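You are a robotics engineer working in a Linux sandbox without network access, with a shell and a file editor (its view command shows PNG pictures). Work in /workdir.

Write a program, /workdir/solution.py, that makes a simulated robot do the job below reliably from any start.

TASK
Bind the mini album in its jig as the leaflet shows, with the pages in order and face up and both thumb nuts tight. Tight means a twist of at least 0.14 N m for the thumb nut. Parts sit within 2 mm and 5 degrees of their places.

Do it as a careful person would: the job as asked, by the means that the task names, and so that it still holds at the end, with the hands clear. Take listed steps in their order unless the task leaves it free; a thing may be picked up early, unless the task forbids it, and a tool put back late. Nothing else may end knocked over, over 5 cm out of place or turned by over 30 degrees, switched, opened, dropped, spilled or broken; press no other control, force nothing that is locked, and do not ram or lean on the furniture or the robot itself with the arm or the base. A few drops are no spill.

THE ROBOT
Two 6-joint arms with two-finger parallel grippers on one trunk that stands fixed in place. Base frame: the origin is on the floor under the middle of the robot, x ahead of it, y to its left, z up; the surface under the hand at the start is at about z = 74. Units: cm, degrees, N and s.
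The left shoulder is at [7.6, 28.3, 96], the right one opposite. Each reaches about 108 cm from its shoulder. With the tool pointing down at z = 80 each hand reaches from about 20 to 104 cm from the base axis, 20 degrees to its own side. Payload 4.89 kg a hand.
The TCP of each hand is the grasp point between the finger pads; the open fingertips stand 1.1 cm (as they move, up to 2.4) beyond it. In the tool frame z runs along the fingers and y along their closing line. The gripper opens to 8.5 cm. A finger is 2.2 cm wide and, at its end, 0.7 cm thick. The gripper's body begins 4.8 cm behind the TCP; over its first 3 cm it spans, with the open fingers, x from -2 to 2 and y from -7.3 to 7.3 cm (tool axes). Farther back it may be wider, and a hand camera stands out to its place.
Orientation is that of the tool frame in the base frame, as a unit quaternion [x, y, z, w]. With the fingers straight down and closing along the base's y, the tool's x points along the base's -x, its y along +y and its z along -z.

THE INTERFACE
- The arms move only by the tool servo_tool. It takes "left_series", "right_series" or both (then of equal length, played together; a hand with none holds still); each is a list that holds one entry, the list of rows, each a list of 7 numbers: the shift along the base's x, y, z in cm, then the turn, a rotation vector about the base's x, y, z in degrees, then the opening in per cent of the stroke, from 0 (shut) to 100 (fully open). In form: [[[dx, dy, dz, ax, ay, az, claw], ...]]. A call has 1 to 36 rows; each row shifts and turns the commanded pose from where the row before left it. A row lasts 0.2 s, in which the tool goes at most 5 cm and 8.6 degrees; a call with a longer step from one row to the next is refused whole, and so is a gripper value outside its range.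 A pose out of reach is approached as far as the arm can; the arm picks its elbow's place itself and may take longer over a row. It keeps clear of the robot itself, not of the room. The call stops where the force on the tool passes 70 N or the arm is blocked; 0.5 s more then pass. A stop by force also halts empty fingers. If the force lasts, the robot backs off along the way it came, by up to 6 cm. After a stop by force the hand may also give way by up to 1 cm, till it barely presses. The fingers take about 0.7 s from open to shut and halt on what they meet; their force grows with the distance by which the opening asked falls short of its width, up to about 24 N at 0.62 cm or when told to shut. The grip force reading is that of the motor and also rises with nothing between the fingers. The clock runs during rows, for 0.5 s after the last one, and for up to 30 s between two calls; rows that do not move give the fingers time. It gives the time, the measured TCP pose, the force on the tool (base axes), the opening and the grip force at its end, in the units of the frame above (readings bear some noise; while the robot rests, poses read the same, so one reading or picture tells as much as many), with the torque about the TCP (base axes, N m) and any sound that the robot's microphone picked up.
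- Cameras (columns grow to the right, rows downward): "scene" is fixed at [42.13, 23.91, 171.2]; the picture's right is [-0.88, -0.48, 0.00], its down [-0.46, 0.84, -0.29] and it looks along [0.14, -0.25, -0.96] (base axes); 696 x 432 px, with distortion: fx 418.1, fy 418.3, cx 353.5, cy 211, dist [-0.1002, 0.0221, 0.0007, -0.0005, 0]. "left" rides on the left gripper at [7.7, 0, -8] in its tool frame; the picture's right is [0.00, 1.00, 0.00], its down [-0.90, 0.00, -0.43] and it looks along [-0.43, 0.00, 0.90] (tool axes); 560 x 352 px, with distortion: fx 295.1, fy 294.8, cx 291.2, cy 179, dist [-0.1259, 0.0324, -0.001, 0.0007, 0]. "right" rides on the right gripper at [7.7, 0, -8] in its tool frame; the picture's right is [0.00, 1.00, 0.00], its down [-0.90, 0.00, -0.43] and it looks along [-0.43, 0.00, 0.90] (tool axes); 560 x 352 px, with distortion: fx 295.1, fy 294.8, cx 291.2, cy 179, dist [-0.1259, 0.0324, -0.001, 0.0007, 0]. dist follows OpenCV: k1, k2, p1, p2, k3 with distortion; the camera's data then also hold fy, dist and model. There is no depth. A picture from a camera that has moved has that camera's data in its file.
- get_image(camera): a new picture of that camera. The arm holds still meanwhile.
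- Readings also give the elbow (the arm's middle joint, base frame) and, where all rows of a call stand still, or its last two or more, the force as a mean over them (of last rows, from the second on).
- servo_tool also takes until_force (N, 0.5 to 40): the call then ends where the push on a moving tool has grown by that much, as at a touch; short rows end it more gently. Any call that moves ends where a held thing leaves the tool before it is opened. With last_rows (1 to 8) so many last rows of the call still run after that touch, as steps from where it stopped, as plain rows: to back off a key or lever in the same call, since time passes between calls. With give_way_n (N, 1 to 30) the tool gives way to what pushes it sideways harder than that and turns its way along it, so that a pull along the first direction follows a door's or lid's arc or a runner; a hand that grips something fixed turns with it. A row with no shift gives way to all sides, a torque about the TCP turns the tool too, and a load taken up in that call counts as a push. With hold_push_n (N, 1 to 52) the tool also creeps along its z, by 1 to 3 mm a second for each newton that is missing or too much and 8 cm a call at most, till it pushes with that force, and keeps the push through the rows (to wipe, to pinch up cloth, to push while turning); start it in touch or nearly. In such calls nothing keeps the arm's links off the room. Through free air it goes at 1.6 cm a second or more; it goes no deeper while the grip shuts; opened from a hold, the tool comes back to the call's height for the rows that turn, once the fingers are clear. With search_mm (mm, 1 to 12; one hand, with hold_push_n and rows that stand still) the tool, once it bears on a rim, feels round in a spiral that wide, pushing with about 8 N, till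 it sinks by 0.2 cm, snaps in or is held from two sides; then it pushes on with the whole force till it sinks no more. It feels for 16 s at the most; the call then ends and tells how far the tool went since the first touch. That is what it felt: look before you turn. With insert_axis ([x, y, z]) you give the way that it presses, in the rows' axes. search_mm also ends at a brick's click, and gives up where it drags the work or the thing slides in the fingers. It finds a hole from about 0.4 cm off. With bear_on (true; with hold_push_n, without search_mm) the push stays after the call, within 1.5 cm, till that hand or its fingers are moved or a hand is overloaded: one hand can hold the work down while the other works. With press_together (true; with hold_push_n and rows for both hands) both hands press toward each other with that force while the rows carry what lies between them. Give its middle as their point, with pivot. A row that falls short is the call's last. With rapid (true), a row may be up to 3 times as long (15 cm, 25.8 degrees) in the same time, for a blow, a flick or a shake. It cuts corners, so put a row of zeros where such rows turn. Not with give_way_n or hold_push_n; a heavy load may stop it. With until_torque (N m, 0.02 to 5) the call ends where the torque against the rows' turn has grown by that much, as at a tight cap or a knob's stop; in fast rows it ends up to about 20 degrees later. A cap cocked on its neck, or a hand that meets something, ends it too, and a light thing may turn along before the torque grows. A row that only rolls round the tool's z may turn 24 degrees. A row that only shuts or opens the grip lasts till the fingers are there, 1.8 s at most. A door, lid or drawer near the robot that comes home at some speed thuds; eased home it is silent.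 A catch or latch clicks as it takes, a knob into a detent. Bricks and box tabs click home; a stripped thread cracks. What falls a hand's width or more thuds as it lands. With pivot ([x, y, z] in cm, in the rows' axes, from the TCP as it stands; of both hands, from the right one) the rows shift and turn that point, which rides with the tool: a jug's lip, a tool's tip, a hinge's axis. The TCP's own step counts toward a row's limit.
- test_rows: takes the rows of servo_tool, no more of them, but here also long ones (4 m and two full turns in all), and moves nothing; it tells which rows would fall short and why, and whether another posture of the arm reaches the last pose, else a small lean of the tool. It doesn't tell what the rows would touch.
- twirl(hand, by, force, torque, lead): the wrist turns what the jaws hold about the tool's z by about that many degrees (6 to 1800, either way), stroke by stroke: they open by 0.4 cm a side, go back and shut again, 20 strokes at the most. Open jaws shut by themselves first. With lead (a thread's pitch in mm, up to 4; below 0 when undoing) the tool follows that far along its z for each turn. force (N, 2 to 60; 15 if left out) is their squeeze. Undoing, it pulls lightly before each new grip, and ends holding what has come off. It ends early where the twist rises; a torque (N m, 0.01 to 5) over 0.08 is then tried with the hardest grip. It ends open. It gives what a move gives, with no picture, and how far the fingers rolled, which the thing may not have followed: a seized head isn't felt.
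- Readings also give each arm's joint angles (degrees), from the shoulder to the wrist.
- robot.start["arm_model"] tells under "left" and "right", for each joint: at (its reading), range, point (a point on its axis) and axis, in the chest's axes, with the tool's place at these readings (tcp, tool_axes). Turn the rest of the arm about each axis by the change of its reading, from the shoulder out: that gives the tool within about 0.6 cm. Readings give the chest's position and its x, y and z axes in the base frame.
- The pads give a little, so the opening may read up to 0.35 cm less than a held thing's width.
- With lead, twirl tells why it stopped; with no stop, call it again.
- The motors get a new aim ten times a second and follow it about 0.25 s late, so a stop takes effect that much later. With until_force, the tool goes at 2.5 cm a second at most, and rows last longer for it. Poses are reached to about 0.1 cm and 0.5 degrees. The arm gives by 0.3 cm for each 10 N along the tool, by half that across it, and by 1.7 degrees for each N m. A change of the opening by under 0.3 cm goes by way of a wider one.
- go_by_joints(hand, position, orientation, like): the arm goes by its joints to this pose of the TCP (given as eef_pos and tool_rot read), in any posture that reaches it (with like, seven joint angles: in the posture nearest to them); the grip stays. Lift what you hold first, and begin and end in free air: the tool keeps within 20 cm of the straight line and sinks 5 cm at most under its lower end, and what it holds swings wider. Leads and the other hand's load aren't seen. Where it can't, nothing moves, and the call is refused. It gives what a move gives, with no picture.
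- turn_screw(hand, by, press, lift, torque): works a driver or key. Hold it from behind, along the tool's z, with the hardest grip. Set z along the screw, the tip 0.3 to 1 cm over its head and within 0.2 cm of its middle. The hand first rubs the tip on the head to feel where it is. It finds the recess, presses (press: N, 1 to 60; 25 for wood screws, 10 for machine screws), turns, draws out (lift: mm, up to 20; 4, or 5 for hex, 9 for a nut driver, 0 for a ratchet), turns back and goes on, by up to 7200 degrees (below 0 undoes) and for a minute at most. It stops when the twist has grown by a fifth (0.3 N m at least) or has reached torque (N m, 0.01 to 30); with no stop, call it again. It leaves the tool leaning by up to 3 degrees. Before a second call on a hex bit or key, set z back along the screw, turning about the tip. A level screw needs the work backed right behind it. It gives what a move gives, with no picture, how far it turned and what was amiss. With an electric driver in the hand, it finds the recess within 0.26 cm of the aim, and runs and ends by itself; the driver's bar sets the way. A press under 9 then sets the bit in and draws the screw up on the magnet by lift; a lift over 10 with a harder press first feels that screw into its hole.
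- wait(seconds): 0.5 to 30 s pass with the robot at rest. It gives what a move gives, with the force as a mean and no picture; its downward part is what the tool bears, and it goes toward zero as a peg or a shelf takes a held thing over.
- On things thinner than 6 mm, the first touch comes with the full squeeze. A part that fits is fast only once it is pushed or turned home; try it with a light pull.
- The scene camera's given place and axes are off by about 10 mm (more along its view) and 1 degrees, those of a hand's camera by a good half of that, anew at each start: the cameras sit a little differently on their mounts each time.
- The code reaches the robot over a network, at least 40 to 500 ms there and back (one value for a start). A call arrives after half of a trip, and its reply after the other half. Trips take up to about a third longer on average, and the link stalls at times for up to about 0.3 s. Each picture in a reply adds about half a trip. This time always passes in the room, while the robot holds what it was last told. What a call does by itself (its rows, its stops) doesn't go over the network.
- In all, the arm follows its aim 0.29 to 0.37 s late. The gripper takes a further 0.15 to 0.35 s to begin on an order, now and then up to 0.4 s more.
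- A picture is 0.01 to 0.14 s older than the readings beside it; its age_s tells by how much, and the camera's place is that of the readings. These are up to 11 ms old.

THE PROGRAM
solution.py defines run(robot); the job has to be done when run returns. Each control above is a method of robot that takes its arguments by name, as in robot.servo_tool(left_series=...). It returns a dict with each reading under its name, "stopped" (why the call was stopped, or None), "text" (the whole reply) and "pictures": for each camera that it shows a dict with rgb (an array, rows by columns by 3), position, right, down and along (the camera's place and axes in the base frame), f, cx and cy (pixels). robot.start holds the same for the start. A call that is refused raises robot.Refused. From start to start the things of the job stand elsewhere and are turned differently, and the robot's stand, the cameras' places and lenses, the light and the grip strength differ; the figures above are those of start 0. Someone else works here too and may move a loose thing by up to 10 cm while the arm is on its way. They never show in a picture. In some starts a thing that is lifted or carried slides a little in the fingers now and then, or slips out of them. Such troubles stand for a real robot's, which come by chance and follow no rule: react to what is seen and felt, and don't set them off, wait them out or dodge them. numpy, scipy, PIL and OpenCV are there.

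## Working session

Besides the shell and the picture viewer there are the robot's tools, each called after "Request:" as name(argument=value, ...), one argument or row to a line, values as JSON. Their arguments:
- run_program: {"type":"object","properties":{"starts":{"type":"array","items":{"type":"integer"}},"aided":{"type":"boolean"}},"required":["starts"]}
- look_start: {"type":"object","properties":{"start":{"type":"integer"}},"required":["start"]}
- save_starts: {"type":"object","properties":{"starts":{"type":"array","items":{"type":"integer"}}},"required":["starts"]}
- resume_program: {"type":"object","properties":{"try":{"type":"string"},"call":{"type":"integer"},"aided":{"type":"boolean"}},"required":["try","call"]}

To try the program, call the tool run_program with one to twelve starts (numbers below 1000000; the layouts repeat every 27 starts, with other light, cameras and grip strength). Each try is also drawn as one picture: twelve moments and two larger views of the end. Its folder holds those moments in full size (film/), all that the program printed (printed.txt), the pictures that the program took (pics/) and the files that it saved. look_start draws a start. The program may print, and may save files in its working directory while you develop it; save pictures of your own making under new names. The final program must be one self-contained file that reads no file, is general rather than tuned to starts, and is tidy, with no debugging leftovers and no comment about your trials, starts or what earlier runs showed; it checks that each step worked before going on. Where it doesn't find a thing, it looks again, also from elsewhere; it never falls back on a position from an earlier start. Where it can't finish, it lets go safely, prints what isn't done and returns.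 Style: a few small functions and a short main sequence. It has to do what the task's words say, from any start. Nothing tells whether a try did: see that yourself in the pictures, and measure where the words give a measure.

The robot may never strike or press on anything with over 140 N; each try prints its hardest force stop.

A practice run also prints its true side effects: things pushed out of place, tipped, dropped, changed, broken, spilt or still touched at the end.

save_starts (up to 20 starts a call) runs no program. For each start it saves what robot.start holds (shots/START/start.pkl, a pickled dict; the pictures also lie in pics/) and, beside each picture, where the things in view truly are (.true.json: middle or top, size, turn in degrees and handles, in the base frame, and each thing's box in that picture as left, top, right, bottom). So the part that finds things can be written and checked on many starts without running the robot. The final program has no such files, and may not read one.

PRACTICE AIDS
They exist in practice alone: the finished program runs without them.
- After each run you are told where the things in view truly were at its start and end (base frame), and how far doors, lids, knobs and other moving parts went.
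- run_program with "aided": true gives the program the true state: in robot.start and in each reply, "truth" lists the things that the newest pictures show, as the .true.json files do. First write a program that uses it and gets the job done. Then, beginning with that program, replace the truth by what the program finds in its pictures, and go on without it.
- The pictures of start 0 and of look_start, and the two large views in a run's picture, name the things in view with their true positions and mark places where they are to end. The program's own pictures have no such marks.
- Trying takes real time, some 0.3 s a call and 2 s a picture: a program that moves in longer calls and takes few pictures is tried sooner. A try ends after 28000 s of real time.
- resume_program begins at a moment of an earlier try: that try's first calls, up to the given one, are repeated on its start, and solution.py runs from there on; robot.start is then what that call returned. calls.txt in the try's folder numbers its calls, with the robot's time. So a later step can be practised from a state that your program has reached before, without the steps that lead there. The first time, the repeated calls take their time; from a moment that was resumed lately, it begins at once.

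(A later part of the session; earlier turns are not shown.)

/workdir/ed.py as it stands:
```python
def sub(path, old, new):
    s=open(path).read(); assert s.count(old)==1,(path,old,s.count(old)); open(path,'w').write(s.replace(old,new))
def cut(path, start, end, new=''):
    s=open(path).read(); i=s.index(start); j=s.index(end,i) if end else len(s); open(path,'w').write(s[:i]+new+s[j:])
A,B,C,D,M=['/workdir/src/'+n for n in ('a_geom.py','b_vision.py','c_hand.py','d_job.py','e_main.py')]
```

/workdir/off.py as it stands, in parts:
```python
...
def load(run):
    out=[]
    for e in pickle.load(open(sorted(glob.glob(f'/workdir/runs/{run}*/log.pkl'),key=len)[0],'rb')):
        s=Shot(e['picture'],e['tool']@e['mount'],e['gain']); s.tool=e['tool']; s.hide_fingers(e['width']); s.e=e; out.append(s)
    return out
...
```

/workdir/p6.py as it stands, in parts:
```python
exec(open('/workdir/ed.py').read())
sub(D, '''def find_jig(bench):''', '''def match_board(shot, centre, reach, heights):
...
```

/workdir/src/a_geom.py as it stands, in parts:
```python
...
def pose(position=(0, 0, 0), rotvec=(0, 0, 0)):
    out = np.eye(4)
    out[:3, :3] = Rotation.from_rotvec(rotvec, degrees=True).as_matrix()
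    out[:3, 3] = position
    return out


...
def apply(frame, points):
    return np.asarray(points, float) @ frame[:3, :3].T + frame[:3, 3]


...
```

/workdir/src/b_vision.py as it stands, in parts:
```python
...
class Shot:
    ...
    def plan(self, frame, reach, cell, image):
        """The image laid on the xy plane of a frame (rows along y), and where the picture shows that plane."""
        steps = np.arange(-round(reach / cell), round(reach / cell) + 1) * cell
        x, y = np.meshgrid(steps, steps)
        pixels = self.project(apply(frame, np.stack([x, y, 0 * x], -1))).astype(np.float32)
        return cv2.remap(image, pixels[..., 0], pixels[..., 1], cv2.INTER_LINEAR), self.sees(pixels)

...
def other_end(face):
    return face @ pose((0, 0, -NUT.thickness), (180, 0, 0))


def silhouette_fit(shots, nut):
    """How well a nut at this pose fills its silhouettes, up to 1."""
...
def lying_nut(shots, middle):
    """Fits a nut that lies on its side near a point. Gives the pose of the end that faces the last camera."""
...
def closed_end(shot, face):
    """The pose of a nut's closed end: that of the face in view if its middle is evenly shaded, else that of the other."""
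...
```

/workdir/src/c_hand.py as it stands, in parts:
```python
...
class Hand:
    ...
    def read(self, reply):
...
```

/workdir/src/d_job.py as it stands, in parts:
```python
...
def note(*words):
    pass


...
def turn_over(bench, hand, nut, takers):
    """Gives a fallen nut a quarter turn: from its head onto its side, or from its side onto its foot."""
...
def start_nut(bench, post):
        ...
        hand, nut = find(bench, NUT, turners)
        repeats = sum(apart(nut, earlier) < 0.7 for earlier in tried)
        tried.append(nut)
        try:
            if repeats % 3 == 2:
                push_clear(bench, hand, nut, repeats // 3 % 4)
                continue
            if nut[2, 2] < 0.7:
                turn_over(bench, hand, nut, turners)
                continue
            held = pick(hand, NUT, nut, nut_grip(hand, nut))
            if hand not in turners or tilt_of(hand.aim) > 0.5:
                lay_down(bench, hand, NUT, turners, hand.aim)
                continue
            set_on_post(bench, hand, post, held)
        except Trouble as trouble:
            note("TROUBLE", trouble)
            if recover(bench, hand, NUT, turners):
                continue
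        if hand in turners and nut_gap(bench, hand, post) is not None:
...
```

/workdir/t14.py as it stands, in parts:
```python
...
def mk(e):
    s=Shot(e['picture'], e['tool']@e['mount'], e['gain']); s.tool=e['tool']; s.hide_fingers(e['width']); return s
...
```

```bash
cd /workdir; cat src/a_geom.py; grep -n "def closed_end" -A22 src/b_vision.py; grep -n "def lying_nut" -A25 src/b_vision.py; cat pm.py
```

```text
"""Binds the mini album: threads pages, spacers and cover on the posts, then tightens both thumb nuts.

Poses are 4x4 matrices in the base frame (cm). A flat part has its origin in the middle of its top
face, x along its length, y toward its holes and z up. A nut has its origin in the middle of its top.
"""
from dataclasses import dataclass
from itertools import product

import cv2
import numpy as np
from scipy.ndimage import gaussian_filter1d, map_coordinates
from scipy.optimize import least_squares, minimize
from scipy.spatial.transform import Rotation


@dataclass(frozen=True)
class Kind:
    """The shape and look of a part; `picture` is a patch of other colour (half length, from y, to y)."""
    name: str
    colour: str
    length: float
    width: float
    thickness: float
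    hole_y: float = 0.0
    picture: tuple = ()
    picture_height: float = 0.0
    ground: str = ""


PHOTO = (4.3, -2.15, 0.6)
BOARD = Kind("back board", "teal", 11.8, 5.8, 0.3, 1.9, ground="wood")
RED = Kind("red page", "red", 11.2, 5.2, 0.2, 1.85, PHOTO, 0.25)
YELLOW = Kind("yellow page", "yellow", 11.2, 5.2, 0.2, 1.85, PHOTO, 0.25)
BLUE = Kind("blue page", "blue", 11.2, 5.2, 0.2, 1.85, PHOTO, 0.25)
PINK = Kind("pink page", "pink", 11.2, 5.2, 0.2, 1.85)
COVER = Kind("cover", "teal", 11.8, 5.8, 0.3, 1.9, (2.5, -2.0, 0.0))
SPACER = Kind("spacer strip", "dark", 11.2, 1.5, 0.3)
EDGEWISE = Kind("spacer strip on its edge", "dark", 11.2, 0.6, 1.4)
NUT = Kind("thumb nut", "brass", 2.2, 2.2, 1.4)
LEAFLET_ORDER = (RED, SPACER, YELLOW, SPACER, BLUE, SPACER, PINK, COVER)

HOLE_X, HOLE_RADIUS = 3.8, 0.3
POST_HEIGHT = 2.9       # above the back board
TABLE_Z = 74.0
REST_HEIGHT = 1.2       # of the ribs and of the jig's plate, above the table
BOARD_Z = TABLE_Z + REST_HEIGHT + BOARD.thickness
JIG_BOXES = (           # plate, corner blocks and posts in the back board's frame: |x| from, to, y from, to, top
    (0, 8.5, -5.0, 5.0, -0.3), (4.3, 6.7, 1.7, 3.7, 0.2), (4.3, 6.7, -3.7, -1.7, 0.2), (3.5, 4.1, 1.6, 2.2, POST_HEIGHT))


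# ---------------------------------------------------------------- geometry

def pose(position=(0, 0, 0), rotvec=(0, 0, 0)):
    out = np.eye(4)
    out[:3, :3] = Rotation.from_rotvec(rotvec, degrees=True).as_matrix()
    out[:3, 3] = position
    return out


def level(position, yaw):
    return pose(position, (0, 0, yaw))


def shifted(frame, shift):
    return pose(shift) @ frame


def raised(frame, height):
    return shifted(frame, (0, 0, height))


def turned(frame, rotvec, point):
    """The frame turned about a point; the rotation vector is in base axes."""
    return pose(point) @ pose(rotvec=rotvec) @ pose(-np.asarray(point)) @ frame


def apply(frame, points):
    return np.asarray(points, float) @ frame[:3, :3].T + frame[:3, 3]


def inverse(frame):
    return np.linalg.inv(frame)


def rotvec_of(frame):
    return Rotation.from_matrix(frame[:3, :3]).as_rotvec(degrees=True)


def heading(direction):
    return np.degrees(np.arctan2(direction[1], direction[0]))


def yaw_of(frame):
    return heading(frame[:2, 0])


def tilt_of(frame):
    return np.degrees(np.arccos(min(1.0, abs(frame[2, 2]))))


def apart(a, b):
    """The level distance between two poses."""
    return np.linalg.norm(a[:2, 3] - b[:2, 3])


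def holes(kind):
    return np.array([[-HOLE_X, kind.hole_y, 0], [HOLE_X, kind.hole_y, 0]])


FINGERS_DOWN = pose(rotvec=(0, 180, 0))
CAMERA_MOUNT = pose((7.7, 0, -8), (0, -25.5, 0)) @ pose(rotvec=(0, 0, 90))


def fingertip(opening):
    """How far the fingertips stand beyond the TCP; they swing forward as they shut."""
    return np.sqrt(6.06 ** 2 - (opening / 2 - 0.5) ** 2) - 3.66


def fingertips(tool, opening, play=0.0):
    """Points on the ends of both fingers, and on a margin round their outer sides."""
    return apply(tool, [(x, side * (opening / 2 + y), fingertip(opening)) for side in (-1, 1)
                        for x in np.linspace(-1.1 - play, 1.1 + play, 11) for y in np.linspace(0, 0.7 + play, 5)])


def lowest_fingertip(tool, opening):
    return fingertips(tool, opening)[:, 2].min()
361:def closed_end(shot, face):
362-    """The pose of a nut's closed end: that of the face in view if its middle is evenly shaded, else that of the other."""
363-    x, y = np.mgrid[-1:1:19j, -1:1:19j]
364-    inside = np.hypot(x, y) <= 1
365-    values = shot.plan(face, 0.45, 0.05, shot.hsv[..., 2])[0][inside]
366-    slopes = np.stack([x[inside], y[inside], np.ones(len(values))], 1)
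367-    contrast = np.std(values - slopes @ np.linalg.lstsq(slopes, values, rcond=None)[0]) / values.mean()
368-    note("hole", round(contrast, 3))
369-    return face if contrast < 0.05 else other_end(face)
370-
371-
372-def steadied_tools(shots):
373-    """The tool's poses at the shots, less the noise: the camera's given poses are steadier, but need to be offset."""
374-    given = [Shot.given_pose(shot.picture) @ inverse(CAMERA_MOUNT) for shot in shots]
375-    turn = np.mean([rotvec_of(shot.tool @ inverse(tool)) for shot, tool in zip(shots, given)], 0)
376-    terms = np.vstack([np.c_[np.eye(3), tool[:3, :3]] for tool in given])
377-    gaps = np.concatenate([(shot.tool - tool)[:3, 3] for shot, tool in zip(shots, given)])
378-    offsets = (terms @ np.linalg.lstsq(terms, gaps, rcond=None)[0]).reshape(-1, 3)
379-    return [shifted(turned(tool, turn, tool[:3, 3]), offset) for tool, offset in zip(given, offsets)]
380-
381-
382-def calibrate(shots, board):
383-    """Finds the camera's true place on its hand together with the board's pose, from several views of the board."""
349:def lying_nut(shots, middle):
350-    """Fits a nut that lies on its side near a point. Gives the pose of the end that faces the last camera."""
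351-    def end(x):
352-        return level(x[:3], x[3]) @ pose((NUT.thickness / 2, 0, 0), (0, 90, 0))
353-
354-    fits = [minimize(lambda x: -silhouette_fit(shots, end(x)), (*middle, yaw), method="Nelder-Mead",
355-                     options={"initial_simplex": (*middle, yaw) + np.eye(5, 4) * (0.5, 0.5, 0.3, 25), "maxfev": 150})
356-            for yaw in (0, 45, 90, 135)]
357-    best = end(min(fits, key=lambda fit: fit.fun).x)
358-    return max((best, other_end(best)), key=lambda face: (shots[-1].camera - face)[:3, 3] @ face[:3, 2])
359-
360-
361-def closed_end(shot, face):
362-    """The pose of a nut's closed end: that of the face in view if its middle is evenly shaded, else that of the other."""
363-    x, y = np.mgrid[-1:1:19j, -1:1:19j]
364-    inside = np.hypot(x, y) <= 1
365-    values = shot.plan(face, 0.45, 0.05, shot.hsv[..., 2])[0][inside]
366-    slopes = np.stack([x[inside], y[inside], np.ones(len(values))], 1)
367-    contrast = np.std(values - slopes @ np.linalg.lstsq(slopes, values, rcond=None)[0]) / values.mean()
368-    note("hole", round(contrast, 3))
369-    return face if contrast < 0.05 else other_end(face)
370-
371-
372-def steadied_tools(shots):
373-    """The tool's poses at the shots, less the noise: the camera's given poses are steadier, but need to be offset."""
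374-    given = [Shot.given_pose(shot.picture) @ inverse(CAMERA_MOUNT) for shot in shots]
import sys,cv2,numpy as np,glob
# pm.py out run names... [crop x0,y0,x1,y1] 
out,run=sys.argv[1:3]; names=[a for a in sys.argv[3:] if ',' not in a and not a.startswith('k')]; crop=[a for a in sys.argv[3:] if ',' in a]
k=float(([a[1:] for a in sys.argv[3:] if a.startswith('k')] or [1])[0])
ims=[]
for n in names:
    r=run
    if ':' in n: r,n=n.split(':')
    im=cv2.imread(glob.glob(f'/workdir/runs/{r}/pics/{int(n):03d}_*.png')[0])
    if crop: x0,y0,x1,y1=map(int,crop[0].split(',')); im=im[y0:y1,x0:x1]
    im=cv2.resize(im,None,fx=k,fy=k,interpolation=cv2.INTER_CUBIC); cv2.putText(im,n,(3,14),0,0.5,(0,255,255),1); ims.append(im)
c=max(1,1700//ims[0].shape[1])
while len(ims)%c: ims.append(ims[0]*0)
cv2.imwrite(f'/workdir/my/{out}.png',np.vstack([np.hstack(ims[i:i+c]) for i in range(0,len(ims),c)]))
```

```bash
cd /workdir; grep -h -A1 "^lying" runs/0[4-6]*/notes.txt | grep "^hole" | awk '{print $2}' | sort -n | tr '\n' ' '; echo; grep -h -B1 "^hole" runs/06*/notes.txt | grep -A1 "^look" | grep "^hole" | awk '{print $2}' | sort -n | tr '\n' ' '; ls runs/062_start97/pics | tail -50 | tr '\n' ' '
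```

```text
0.078 0.083 0.146 0.178 0.194 
0.004 0.005 0.005 0.005 0.005 0.005 0.006 0.006 0.006 0.006 0.006 0.006 0.006 0.006 0.006 0.007 0.007 0.007 0.007 0.007 0.007 0.007 0.007 0.007 0.007 0.007 0.007 0.007 0.007 0.007 0.007 0.007 0.007 0.007 0.007 0.007 0.007 0.007 0.007 0.007 0.007 0.007 0.007 0.008 0.008 0.008 0.008 0.008 0.008 0.008 0.008 0.008 0.008 0.008 0.008 0.008 0.008 0.008 0.008 0.008 0.009 0.009 0.009 0.009 0.009 0.009 0.01 0.01 0.01 0.01 0.01 0.01 0.01 0.011 0.011 0.012 0.012 0.012 0.013 0.013 0.014 0.014 0.31 0.331 313_left.json 313_left.png 315_left.json 315_left.png 326_left.json 326_left.png 329_left.json 329_left.png 331_left.json 331_left.png 333_left.json 333_left.png 341_left.json 341_left.png 343_left.json 343_left.png 345_left.json 345_left.png 347_left.json 347_left.png 359_left.json 359_left.png 361_left.json 361_left.png 363_left.json 363_left.png 372_left.json 372_left.png 374_left.json 374_left.png 376_left.json 376_left.png 377_left.json 377_left.png 392_left.json 392_left.png 419_left.json 419_left.png 421_left.json 421_left.png 425_right.json 425_right.png 427_right.json 427_right.png 428_right.json 428_right.png 443_right.json 443_right.png 469_right.json 469_right.png 
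```

```bash
cd /workdir; ls runs/062_start97/pics/*.png | sed 's/.*\///' | awk -F_ '$1>200 && $1<362 {printf "%s ", $0}'; echo; cat t14.py | head -40; grep -rh -A1 "^lying" runs/*/notes.txt | grep "^hole" | awk '{print $2}' | sort -n | tr '\n' ' '; grep -l "^lying" runs/*/notes.txt
```

```text
203_left.png 206_left.png 213_left.png 223_left.png 226_right.png 234_right.png 250_right.png 252_right.png 256_left.png 258_left.png 259_left.png 269_left.png 272_left.png 274_left.png 276_left.png 278_left.png 291_left.png 293_left.png 295_left.png 297_left.png 310_left.png 313_left.png 315_left.png 326_left.png 329_left.png 331_left.png 333_left.png 341_left.png 343_left.png 345_left.png 347_left.png 359_left.png 361_left.png 
import pickle,sys,glob
exec(''.join(open(f).read() for f in sorted(glob.glob('/workdir/src/*.py'))))
np.set_printoptions(precision=2,suppress=True,linewidth=200)
def mk(e):
    s=Shot(e['picture'], e['tool']@e['mount'], e['gain']); s.tool=e['tool']; s.hide_fingers(e['width']); return s
def draw(s,kind,part,k=2):
    im=cv2.resize(s.picture['rgb'][...,::-1].copy(),None,fx=k,fy=k,interpolation=cv2.INTER_CUBIC)
    pts,pix,out,n=find_edges(s,kind,part,2.5)
    for p in s.project(apply(part,outline(kind)[0])): cv2.circle(im,tuple(((p+.5)*k).astype(int)),1,(255,0,255),-1)
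    for p in pix: cv2.circle(im,tuple(((p+.5)*k).astype(int)),2,(0,255,0),1)
    return im
if __name__=='__main__':
  ims=[]
  for r in sorted(glob.glob('runs/051*')):
    L=pickle.load(open(r+'/log.pkl','rb')); hs=[i for i,e in enumerate(L) if e['who']=='in_hand']
    for i,kind in zip(hs,(RED,SPACER,YELLOW)):
        e=L[i]; s=mk(e)
        t=min((t for t in e['truth'] if t['name'] in('album page','spacer strip')),key=lambda t:np.linalg.norm(np.array(t['centre'])-s.tool[:3,3]))
        g=level((*t['centre'][:2],t['foot_top_z'][0]+kind.thickness),t['yaw'])
        part,a=refine(s,kind,g,(0.7,0.2,0.5,5,10,1.5))
        loc=[x for x in L[i-1].get('notes',[]) if x.startswith('look')]
        print(r[-7:],e['side'][0],kind.name[:6],'true',g[:3,3],'meas-true',part[:3,3]-g[:3,3],'tool',s.tool[:3,3]-g[:3,3],[x for x in e['notes'] if x.startswith('held')][0][:24])
        if r[-2:] in('57','59') and e['side']=='left': ims.append(draw(s,kind,part)[:,260:900])
  cv2.imwrite('my/a.png',np.hstack(ims))
0.01 0.013 0.015 0.044 0.06 0.078 0.083 0.11 0.139 0.146 0.153 0.154 0.161 0.163 0.167 0.175 0.178 0.194 0.199 0.203 0.21 runs/027_start14/notes.txt
runs/027_start18/notes.txt
runs/027_start3/notes.txt
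runs/027_start5/notes.txt
runs/027_start9/notes.txt
runs/029_start9/notes.txt
runs/050_start72/notes.txt
runs/060_start80/notes.txt
runs/062_start97/notes.txt
```

```bash
cd /workdir; python3 pm.py a 062_start97 274 276 278 291 293 295 297 313 315 329 331 333 343 345 347 160,60,440,300 k1.2
```

```text
(no output)
```

View /workdir/my/a.png

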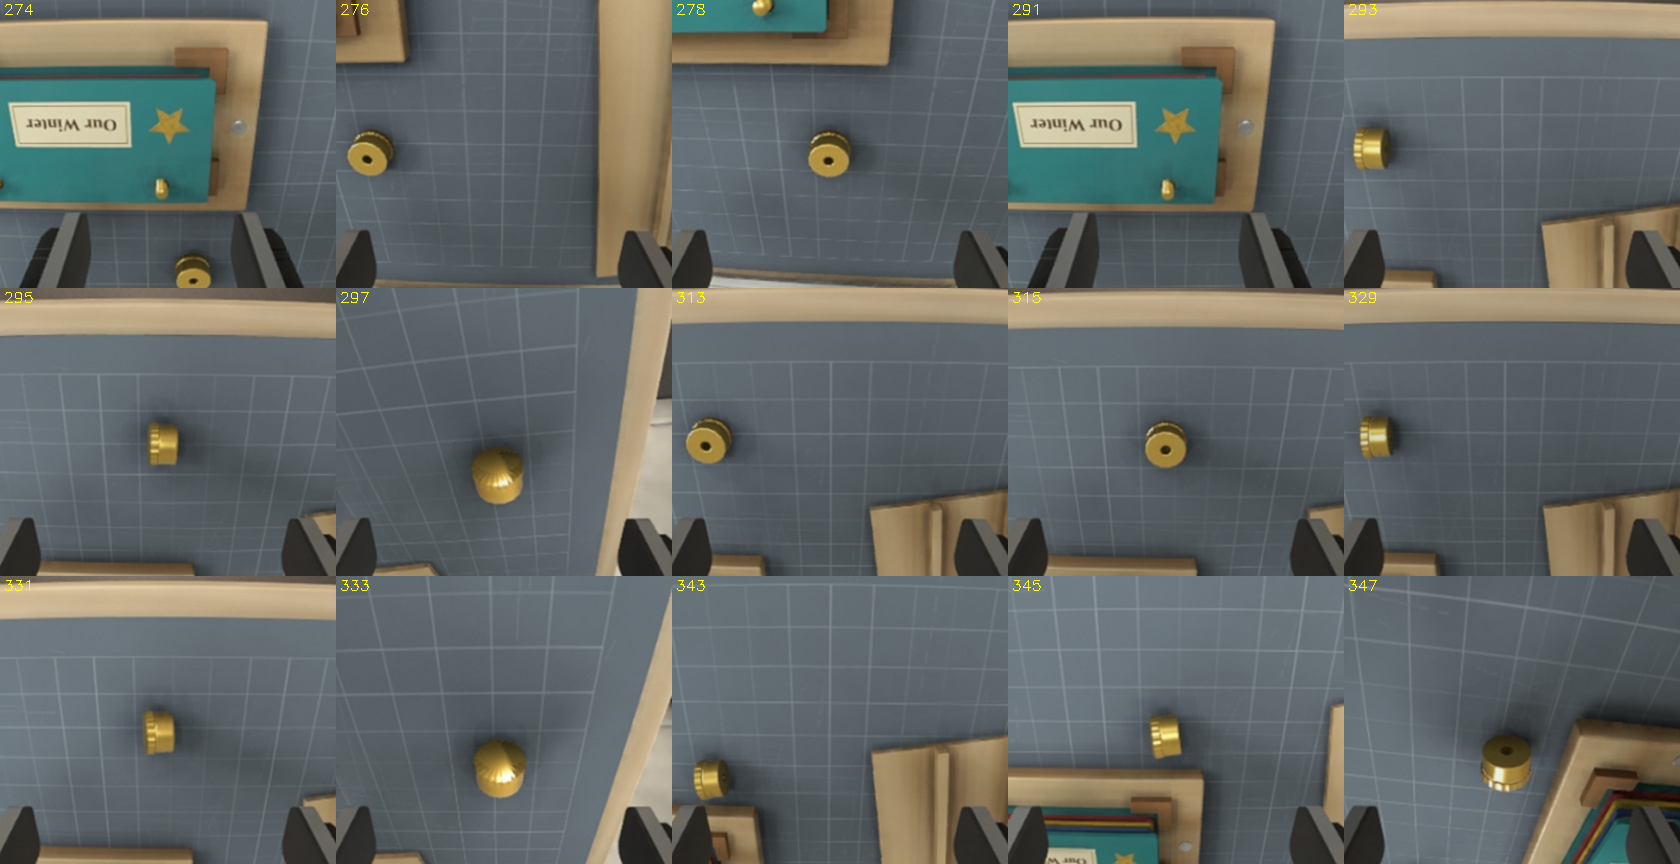

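```bash
cd /workdir; cat > t19.py <<'EOF'
from t14 import *
import re
out=[];ims=[]
for r in ['027_start14','027_start18','027_start3','027_start5','027_start9','029_start9','050_start72','060_start80','062_start97']:
    try: L=pickle.load(open('runs/'+r+'/log.pkl','rb'))
    except Exception as ex: print(r,ex); continue
    ly=[l for l in open('runs/'+r+'/notes.txt') if l.startswith('lying')]
    for i,e in enumerate(L):
        if e['who']=='locate_lying_nut':
            shots=[mk(x) for x in L[i-2:i+1]]
            t=min((t for t in (e.get('truth') or []) if 'nut' in t['name']),key=lambda t:np.linalg.norm(np.array(t['centre'])-shots[-1].tool[:3,3]),default=None)
            n=[x for x in e.get('notes',[]) if x.startswith('lying')]
            if not n: n=[x for x in (L[i+1].get('notes',[]) if i+1<len(L) else []) if x.startswith('lying')]
            if not n: print('no note',r,i); continue
            m=np.array([float(v) for v in re.findall(r'-?\d+\.\d+',n[0])[:3]])
            face=lying_nut(shots,m)
            face=lying_nut(shots,apply(face,(0,0,-0.7)))
            v=shots[-1].plan(face,0.9,0.05,shots[-1].hsv[...,2])[0]
            out.append((r,i,v)); ims.append(cv2.resize(np.clip(v,0,255).astype(np.uint8),(111,111)))
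            print(r,i,n[0][:60],round(silhouette_fit(shots,face),2))
pickle.dump(out,open('my/faces.pkl','wb'))
while len(ims)%12: ims.append(ims[0]*0)
cv2.imwrite('my/a.png',np.vstack([np.hstack(ims[i:i+12]) for i in range(0,len(ims),12)]))
EOF
python3 t19.py
```

```text
027_start14 24 lying [70.62 4.04 75.13 | 88.8 t90.0] -91 0.94 0.94
027_start14 29 lying [71.02 0.56 75.14 | 91.7 t90.0] -88 0.85 0.85
027_start18 24 lying [75.92 4.62 75.39 | 93.4 t90.0] 93 0.96 0.96
027_start18 38 lying [71.97 5.08 75.32 | 89.4 t90.0] 89 0.83 0.83
027_start3 24 lying [66.33 3.14 75.08 | 87.0 t90.0] -93 0.95 0.95
027_start3 29 lying [66.10 -0.37 75.06 | 92.6 t90.0] -87 0.99 0.99
027_start3 35 lying [66.30 -0.89 75.11 | 91.7 t90.0] 92 0.94 0.94
027_start3 44 lying [81.68 2.60 75.11 | -6.0 t90.0] 174 0.64 0.64
027_start3 48 lying [81.86 2.56 75.15 | -8.3 t90.0] 172 0.68 0.67
027_start3 53 lying [66.34 0.88 75.08 | 83.1 t90.0] -97 1.0 1.0
027_start5 24 lying [71.08 2.78 75.25 | 88.9 t90.0] 89 0.97 0.97
027_start5 29 lying [71.16 -1.10 75.21 | 89.5 t90.0] 89 0.94 0.94
027_start9 34 lying [57.06 12.39 75.16 | 87.5 t90.0] -92 0.95 0.95
027_start9 39 lying [56.88 9.74 75.19 | 91.1 t90.0] 91 0.97 0.97
027_start9 48 lying [78.33 -4.17 75.00 | 34.0 t90.0] -146 0.89 0.89
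027_start9 51 lying [82.82 -0.95 75.16 | 95.7 t90.0] 96 0.99 0.99
050_start72 62 lying [73.89 3.00 75.12 | 93.7 t90.0] -86 0.89 0.89
060_start80 115 lying [76.41 -1.92 74.83 | 1.6 t90.0] -178 0.79 0.79
062_start97 58 lying [71.48 8.52 75.17 | 83.0 t90.0] -97 0.95 0.95
062_start97 65 lying [71.93 8.45 75.02 | 89.3 t90.0] -91 0.87 0.87
062_start97 69 lying [78.40 10.00 75.13 | 98.3 t90.0] 98 0.97 0.97
```

View /workdir/my/a.png

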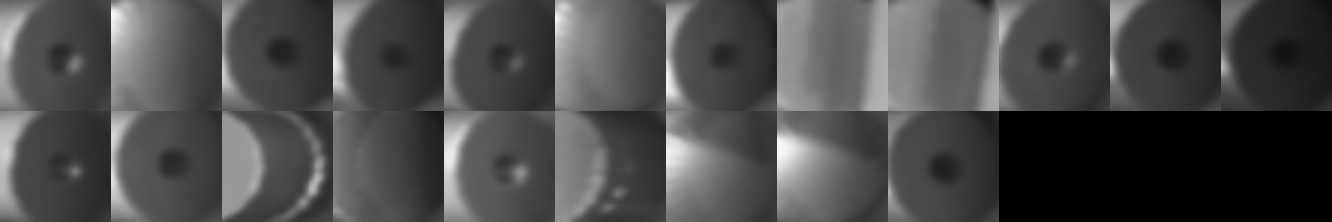

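```bash
cd /workdir; cat > t20.py <<'EOF'
from t14 import *
import re
def spot(v):
    v=v.astype(np.float32)
    filled=cv2.morphologyEx(v,cv2.MORPH_CLOSE,cv2.getStructuringElement(cv2.MORPH_ELLIPSE,(15,15)))
    d=cv2.GaussianBlur(1-v/np.maximum(filled,1),(0,0),1.5)
    return d[11:-11,11:-11].max()
print([round(float(spot(v)),3) for r,i,v in pickle.load(open('my/faces.pkl','rb'))])
res=[]
for r in sorted(glob.glob('runs/06[02]*')):
    L=pickle.load(open(r+'/log.pkl','rb'))
    for i,e in enumerate(L):
        n=[x for x in e.get('notes',[]) if x.startswith('look thumb')]
        h=[x for x in e.get('notes',[]) if x.startswith('hole')]
        if e['who']=='locate_nut' and n and h:
            m=np.array([float(v) for v in re.findall(r'-?\d+\.\d+',n[0])[:3]])
            s=mk(e); res.append((round(float(spot(s.plan(pose(m),0.9,0.05,s.hsv[...,2])[0])),3),h[0][5:]))
print(sorted(res)[-10:],len(res))
EOF
python3 t20.py; grep -n "def plan" -A10 src/b_vision.py
```

```text
[0.402, 0.004, 0.385, 0.281, 0.345, 0.017, 0.314, 0.113, 0.055, 0.46, 0.403, 0.419, 0.246, 0.36, 0.271, 0.008, 0.32, 0.242, 0.03, 0.061, 0.412]
[(0.045, '0.007'), (0.047, '0.007'), (0.047, '0.007'), (0.048, '0.008'), (0.049, '0.007'), (0.049, '0.007'), (0.049, '0.008'), (0.051, '0.007'), (0.667, '0.31'), (0.738, '0.331')] 77
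73:    def plan(self, frame, reach, cell, image):
74-        """The image laid on the xy plane of a frame (rows along y), and where the picture shows that plane."""
75-        steps = np.arange(-round(reach / cell), round(reach / cell) + 1) * cell
76-        x, y = np.meshgrid(steps, steps)
77-        pixels = self.project(apply(frame, np.stack([x, y, 0 * x], -1))).astype(np.float32)
78-        return cv2.remap(image, pixels[..., 0], pixels[..., 1], cv2.INTER_LINEAR), self.sees(pixels)
79-
80-    def mask(self, colour):
81-        if colour not in self.masks:
82-            hue, saturation, value = np.moveaxis(self.hsv, -1, 0)
83-            if colour == "dark":
```

```bash
cd /workdir; cp -r src src_old9; python3 - <<'EOF'
exec(open('/workdir/ed.py').read())
cut(B,'def closed_end(shot, face):','def steadied_tools','''def closed_end(shot, face):
    """The pose of a nut's closed end: that of the face in view, or of the other if a dark spot shows the hole."""
    values = shot.plan(face, 0.9, 0.05, shot.hsv[..., 2])[0].astype(np.float32)
    filled = cv2.morphologyEx(values, cv2.MORPH_CLOSE, cv2.getStructuringElement(cv2.MORPH_ELLIPSE, (15, 15)))
    darkness = cv2.GaussianBlur(1 - values / np.maximum(filled, 1), (0, 0), 1.5)[11:-11, 11:-11].max()
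    note("hole", round(float(darkness), 3))
    return face if darkness < 0.14 else other_end(face)


''')
sub(D,'''                turn_over(bench, hand, nut, turners)
                continue
''','''                turn_over(bench, hand, nut, turners)
                tried.clear()
                continue
''')
EOF
grep -n "def closed_end" -A12 src/b_vision.py; grep -n "fasten 0" -A62 runs/062_start88/notes.txt | cut -c1-130
```

```text
361:def closed_end(shot, face):
362-    """The pose of a nut's closed end: that of the face in view, or of the other if a dark spot shows the hole."""
363-    values = shot.plan(face, 0.9, 0.05, shot.hsv[..., 2])[0].astype(np.float32)
364-    filled = cv2.morphologyEx(values, cv2.MORPH_CLOSE, cv2.getStructuringElement(cv2.MORPH_ELLIPSE, (15, 15)))
365-    darkness = cv2.GaussianBlur(1 - values / np.maximum(filled, 1), (0, 0), 1.5)[11:-11, 11:-11].max()
366-    note("hole", round(float(darkness), 3))
367-    return face if darkness < 0.14 else other_end(face)
368-
369-
370-def steadied_tools(shots):
371-    """The tool's poses at the shots, less the noise: the camera's given poses are steadier, but need to be offset."""
372-    given = [Shot.given_pose(shot.picture) @ inverse(CAMERA_MOUNT) for shot in shots]
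373-    turn = np.mean([rotvec_of(shot.tool @ inverse(tool)) for shot, tool in zip(shots, given)], 0)
103:MARK 203 fasten 0 t=356 cpu=50
104-album [0.11 0.08 0.04] [-0.08  0.31  0.09] 0.88 0.11
105-look thumb nut [92.59 19.44 75.24 | -0.0 t0.0] 0.88 0.93
106-hole 0.005
107-x turns [0.09 0.08 0.06 0.04 0.03 0.02 0.   0.02 0.03 0.04 0.06 0.08 0.09]
108-above [-0.    0.01  0.03] [92.58 19.45 79.54] F [-0.4  0.5  0.2] w 3.54 
109-grip [92.55 19.45 76.69] F [-0.14  0.19  0.08] w 2.16 
110-carried [77.95 11.77 82.17] F [ 0.9 -0.1 -0.2] w 2.16 
111-touch -0.14 [78.01 11.81 80.95] F [-0.6  0.5 -1.4] w 2.16 stopped in row 5 (left hand): the force on the tool changed by as mu
112-follows [-0.   -0.    0.02] [-0.18  0.07  0.14] [-0.01  0.01  0.26]
113-work_down 0.05 [78.  11.8 81. ] F [ 0.2  0.1 -1.1] w 2.16 
114-sunk -0.40 [78.   11.83 80.69] F [-0.2 -0.7  2.7] w 2.16 
115-album [-0.    0.04 -0.  ] [-0.27 -0.16  0.12] 0.76 0.04
116-nut [-0.03 -0.01  0.45] [0. 0. 0.] 1.0 [1.] [0.93 1.   0.81]
117-stroke 0 yaw -158 T [-0.03, -0.02, 0.03] t 403 [78.01 11.79 80.2 ] F [ 0.1  0.7 -0.3] w 2.16 
118-stroke 1 yaw -158 T [0.02, 0.02, -0.01] t 410 [77.99 11.77 80.14] F [-0.1  0.2 -0.4] w 2.15 
119-stroke 2 yaw -158 T [-0.02, 0.01, -0.01] t 417 [78.   11.82 80.15] F [-0.9 -2.3  0.1] w 2.2 
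120-stroke 3 yaw -158 T [-0.01, 0.02, 0.03] t 424 [78.04 11.83 80.15] F [-0.5 -0.7 -0.2] w 2.17 
121-stroke 4 yaw -158 T [0.01, -0.02, 0.04] t 432 [78.04 11.82 80.17] F [ 0.7 -0.4  0.2] w 2.18 
122-stroke 5 yaw -158 T [-0.03, -0.03, -0.02] t 439 [78.02 11.8  80.14] F [ 0.1  0.1 -0.1] w 2.19 
123-stroke 6 yaw -158 T [0.0, -0.05, -0.03] t 446 [78.01 11.81 80.17] F [-0.6 -0.5  0.4] w 2.17 
124-stroke 7 yaw -117 T [0.0, 0.01, -0.07] t 454 [78.01 11.84 80.16] F [-1.   1.7 -0.1] w 2.17 stopped in row 13 (left hand): the 
125-twist -12 0.09 1 g 31.0 [78.05 11.8  80.18] F [ 0.2 -0.4  0.4] w 2.15 
126-twist -24 0.19 1 g 30.9 [78.05 11.79 80.18] F [ 0.7  0.5 -0.1] w 2.15 
127-album [0.01 0.05 0.02] [-0.51 -0.17 -0.29] 0.76 0.07
128-nut [ 0.   -0.02  0.06] [ 0.  0. -0.] 0.96 [0.96] [0.94 0.85 0.63]
129-MARK 260 fasten 1 t=465 cpu=51
130-album [-0.01  0.06  0.03] [-0.51  0.08 -0.22] 0.68 0.08
131-look thumb nut [94.56 0.66 75.17 | -0.0 t0.0] 1.0 0.83
132-hole 0.009
133-x turns [0.15 0.19 0.17 0.1  0.03 0.02 0.   0.02 0.03 0.04 0.06 0.08 0.15]
134-above [-0.01  0.09 -0.  ] [93.29  1.33 79.5 ] F [-0.4 -0.2  0.2] w 3.58 
135-grip [93.89  0.97 76.78] F [ 0.1  -0.08  0.11] w 2.18 
136-laid [87.62  6.29 76.77] F [ 1.2  0.2 -0.5] w 2.18 stopped in row 7 (left hand): the force on the tool changed by as much as w
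137-album [0.   0.04 0.05] [-0.55 -0.2  -0.22] 0.68 0.1
138-look thumb nut [88.13 5.95 75.39 | 0.0 t0.0] 0.88 0.77
139-hole 0.005
140-x turns [0.09 0.08 0.06 0.04 0.03 0.02 0.   0.02 0.03 0.04 0.06 0.08 0.09]
141-above [ 0.08  0.   -0.09] [88.28  5.95 79.42] F [-0.3 -0.3  0.7] w 3.48 
142-grip [88.29  5.9  76.68] F [ 0.02 -0.2   0.03] w 2.14 
143-carried [78.13  4.19 82.11] F [ 1.1 -0.1 -0.8] w 2.14 
144-touch -0.10 [78.16  4.17 80.98] F [-0.1  0.6 -1.1] w 2.14 stopped in row 4 (left hand): the force on the tool changed by as mu
145-follows [-0.   -0.01 -0.27] [0.03 0.02 0.06] [ 0.   -0.01  0.27]
146-touch 0.12 [77.96  4.16 81.2 ] F [0.1 0.4 0.3] w 2.14 stopped in row 3 (left hand): the force on the tool changed by as much a
147-follows [-0.   -0.01 -0.35] [-0.04 -0.09 -0.  ] [-0.01 -0.01  0.35]
148-touch 0.13 [78.3   4.21 81.21] F [0.2 0.5 1. ] w 2.14 stopped in row 3 (left hand): the force on the tool changed by as much a
149-follows [-0.    0.01 -0.27] [-0.1  -0.12  0.1 ] [0.   0.   0.28]
150-touch 0.12 [78.15  4.37 81.2 ] F [-0.1  0.1  1.6] w 2.14 stopped in row 3 (left hand): the force on the tool changed by as muc
151-follows [-0.02  0.03 -0.26] [-0.19 -0.35  0.3 ] [0.01 0.   0.28]
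152-touch 0.13 [78.09  4.   81.21] F [ 1.5 -0.4  1.1] w 2.14 stopped in row 3 (left hand): the force on the tool changed by as muc
153-follows [-0.03 -0.05 -0.25] [-0.01  0.13 -0.11] [ 0.05 -0.03  0.27]
154-touch 0.11 [77.99  4.33 81.19] F [-0.2 -1.3  0.8] w 2.14 stopped in row 3 (left hand): the force on the tool changed by as muc
155-follows [ 0.    0.02 -0.27] [-0.01 -0.02 -0.03] [ 0.   -0.01  0.28]
156-touch 0.09 [77.98  4.08 81.17] F [ 0.9 -0.3  0.3] w 2.14 stopped in row 3 (left hand): the force on the tool changed by as muc
157-follows [-0.01 -0.   -0.31] [-0.01  0.05 -0.05] [-0.01  0.02  0.33]
158-touch 0.12 [78.23  4.36 81.2 ] F [-0.4 -0.4  1. ] w 2.14 stopped in row 3 (left hand): the force on the tool changed by as muc
159-follows [-0.01  0.   -0.34] [-0.12 -0.29  0.27] [ 0.02 -0.02  0.36]
160-touch 0.13 [78.26  4.11 81.21] F [1.3 0.3 0. ] w 2.14 stopped in row 4 (left hand): the force on the tool changed by as much a
161-follows [-0.02  0.01 -0.34] [-0.11 -0.27  0.23] [-0.01 -0.03  0.33]
162-touch 0.12 [77.84  4.18 81.2 ] F [ 0.6  0.7 -0.3] w 2.14 stopped in row 4 (left hand): the force on the tool changed by as muc
163-follows [-0.05 -0.06 -0.39] [-0.08  0.07 -0.02] [ 0.06 -0.05  0.38]
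164-touch 0.10 [78.4   4.21 81.18] F [ 0.7 -0.4 -0.2] w 2.14 stopped in row 4 (left hand): the force on the tool changed by as muc
165-follows [ 0.    0.01 -0.28] [-0.05  0.02  0.  ] [-0.03  0.01  0.32]
```

```bash
cd /workdir; sed -n 166,200p runs/062_start88/notes.txt | cut -c1-110 | grep -v "^follows\|^stroke"; for f in runs/06[012]*/notes.txt; do echo -n "$(echo $f | cut -d/ -f2): "; grep -E "^(touch -?[0-9]|follows|sunk|MARK.*fasten)" $f | awk '{if($1=="touch")printf "T%s ",$2; else if($1=="sunk") printf "S%s ",$2; else if ($1=="MARK") printf "| "; }'; echo; done
```

```text
touch 0.11 [77.83  4.38 81.19] F [-0.6  0.5 -0.9] w 2.14 stopped in row 4 (left hand): the force on the tool c
touch 0.11 [77.78  4.08 81.19] F [-0.1  0.6  0.4] w 2.14 stopped in row 4 (left hand): the force on the tool c
touch 0.12 [78.44  4.33 81.2 ] F [-0.5  0.4  0.6] w 2.14 stopped in row 3 (left hand): the force on the tool c
touch 0.12 [78.31  4.05 81.2 ] F [ 0.4 -0.4  0.9] w 2.14 stopped in row 4 (left hand): the force on the tool c
TROUBLE the thumb nut does not find the post
laid [86.14  4.12 76.82] F [-1.4  0.1  1.4] w 2.14 stopped in row 6 (left hand): the force on the tool changed
album [0.01 0.06 0.03] [-0.62 -0.14 -0.02] 0.67 0.08
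look thumb nut [86.00 4.13 75.28 | -0.0 t0.0] 0.88 0.96
hole 0.005
x turns [0.09 0.08 0.06 0.04 0.03 0.02 0.   0.02 0.03 0.04 0.06 0.08 0.09]
above [-0.02 -0.05 -0.02] [86.    4.08 79.49] F [-0.6 -0.2  0. ] w 3.56 
grip [85.94  4.06 76.72] F [-0.14  0.13  0.26] w 2.15 
carried [77.98  4.2  82.2 ] F [-0.6  0.6 -0.8] w 2.15 
touch -0.25 [77.92  4.21 80.87] F [-0.8  0.  -0.9] w 2.15 stopped in row 5 (left hand): the force on the tool 
work_down 0.17 [77.92  4.17 81.04] F [ 0.9 -1.1 -2. ] w 2.15 
sunk -0.45 [77.96  4.17 80.67] F [0.3 0.  0.9] w 2.23 
album [ 0.05 -0.02  0.02] [-0.61 -0.35 -0.08] 0.54 0.09
nut [ 0.03 -0.02  0.37] [ 0. -0. -0.] 0.88 [1.] [1.   0.98 0.75]
twist -12 0.11 1 g 31.3 [77.97  4.17 80.21] F [-0.4  1.  -0.2] w 2.18 
twist -24 -0.14 0 g 30.2 [77.94  4.15 80.22] F [-0.1  0.6  0. ] w 2.18 stopped in row 3 (left hand): the torqu
album [0.06 0.02 0.03] [-0.36  0.08  0.21] 0.54 0.07
nut [ 0.04 -0.   -0.04] [-0. -0. -0.] 0.96 [1.] [1.   0.81 0.61]
060_start76: | T-0.38 S-0.41 | T-0.20 S-0.42 
060_start77: | T-0.38 S-0.40 | T-0.43 S-0.45 
060_start78: | T-0.41 S-0.43 | T-0.42 S-0.45 
060_start79: | T-0.40 S-0.41 | T-0.42 S-0.44 
060_start80: | 
060_start81: | T-0.39 S-0.40 | T-0.41 S-0.43 
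060_start82: 
060_start83: | T-0.38 S-0.40 | T-0.41 S-0.44 
060_start84: | T-0.42 S-0.43 | T-0.39 S-0.40 
060_start85: | T-0.42 S-0.44 | T-0.40 S-0.42 
060_start86: | T-0.41 S-0.42 | T-0.18 S-0.42 
060_start94: | T-0.43 S-0.46 | T-0.40 S-0.44 
061_start80: T-0.41 S-0.42 
062_start80: | T-0.40 S-0.42 | T-0.41 S-0.43 
062_start82: | T-0.39 S-0.40 | T-0.41 S-0.43 
062_start87: | T-0.39 S-0.40 | T-0.40 S-0.42 
062_start88: | T-0.14 S-0.40 | T-0.10 T0.12 T0.13 T0.12 T0.13 T0.11 T0.09 T0.12 T0.13 T0.12 T0.10 T0.11 T0.11 T0.12 T0.12 T-0.25 S-0.45 
062_start89: | T-0.09 T0.03 T-0.01 T-0.19 S-0.38 | T-0.39 S-0.41 
062_start90: | T-0.39 S-0.43 | T-0.44 S-0.46 
062_start91: | T-0.41 S-0.43 | T-0.41 S-0.42 
062_start92: | T-0.40 S-0.41 | T-0.44 S-0.45 
062_start93: | T-0.42 S-0.44 | T-0.40 S-0.42 
062_start95: | T-0.39 S-0.41 | T-0.43 S-0.44 
062_start96: | T-0.38 S-0.40 | T-0.44 S-0.44 
062_start97: | T-0.40 S-0.41 | T-0.40 S-0.42 
```

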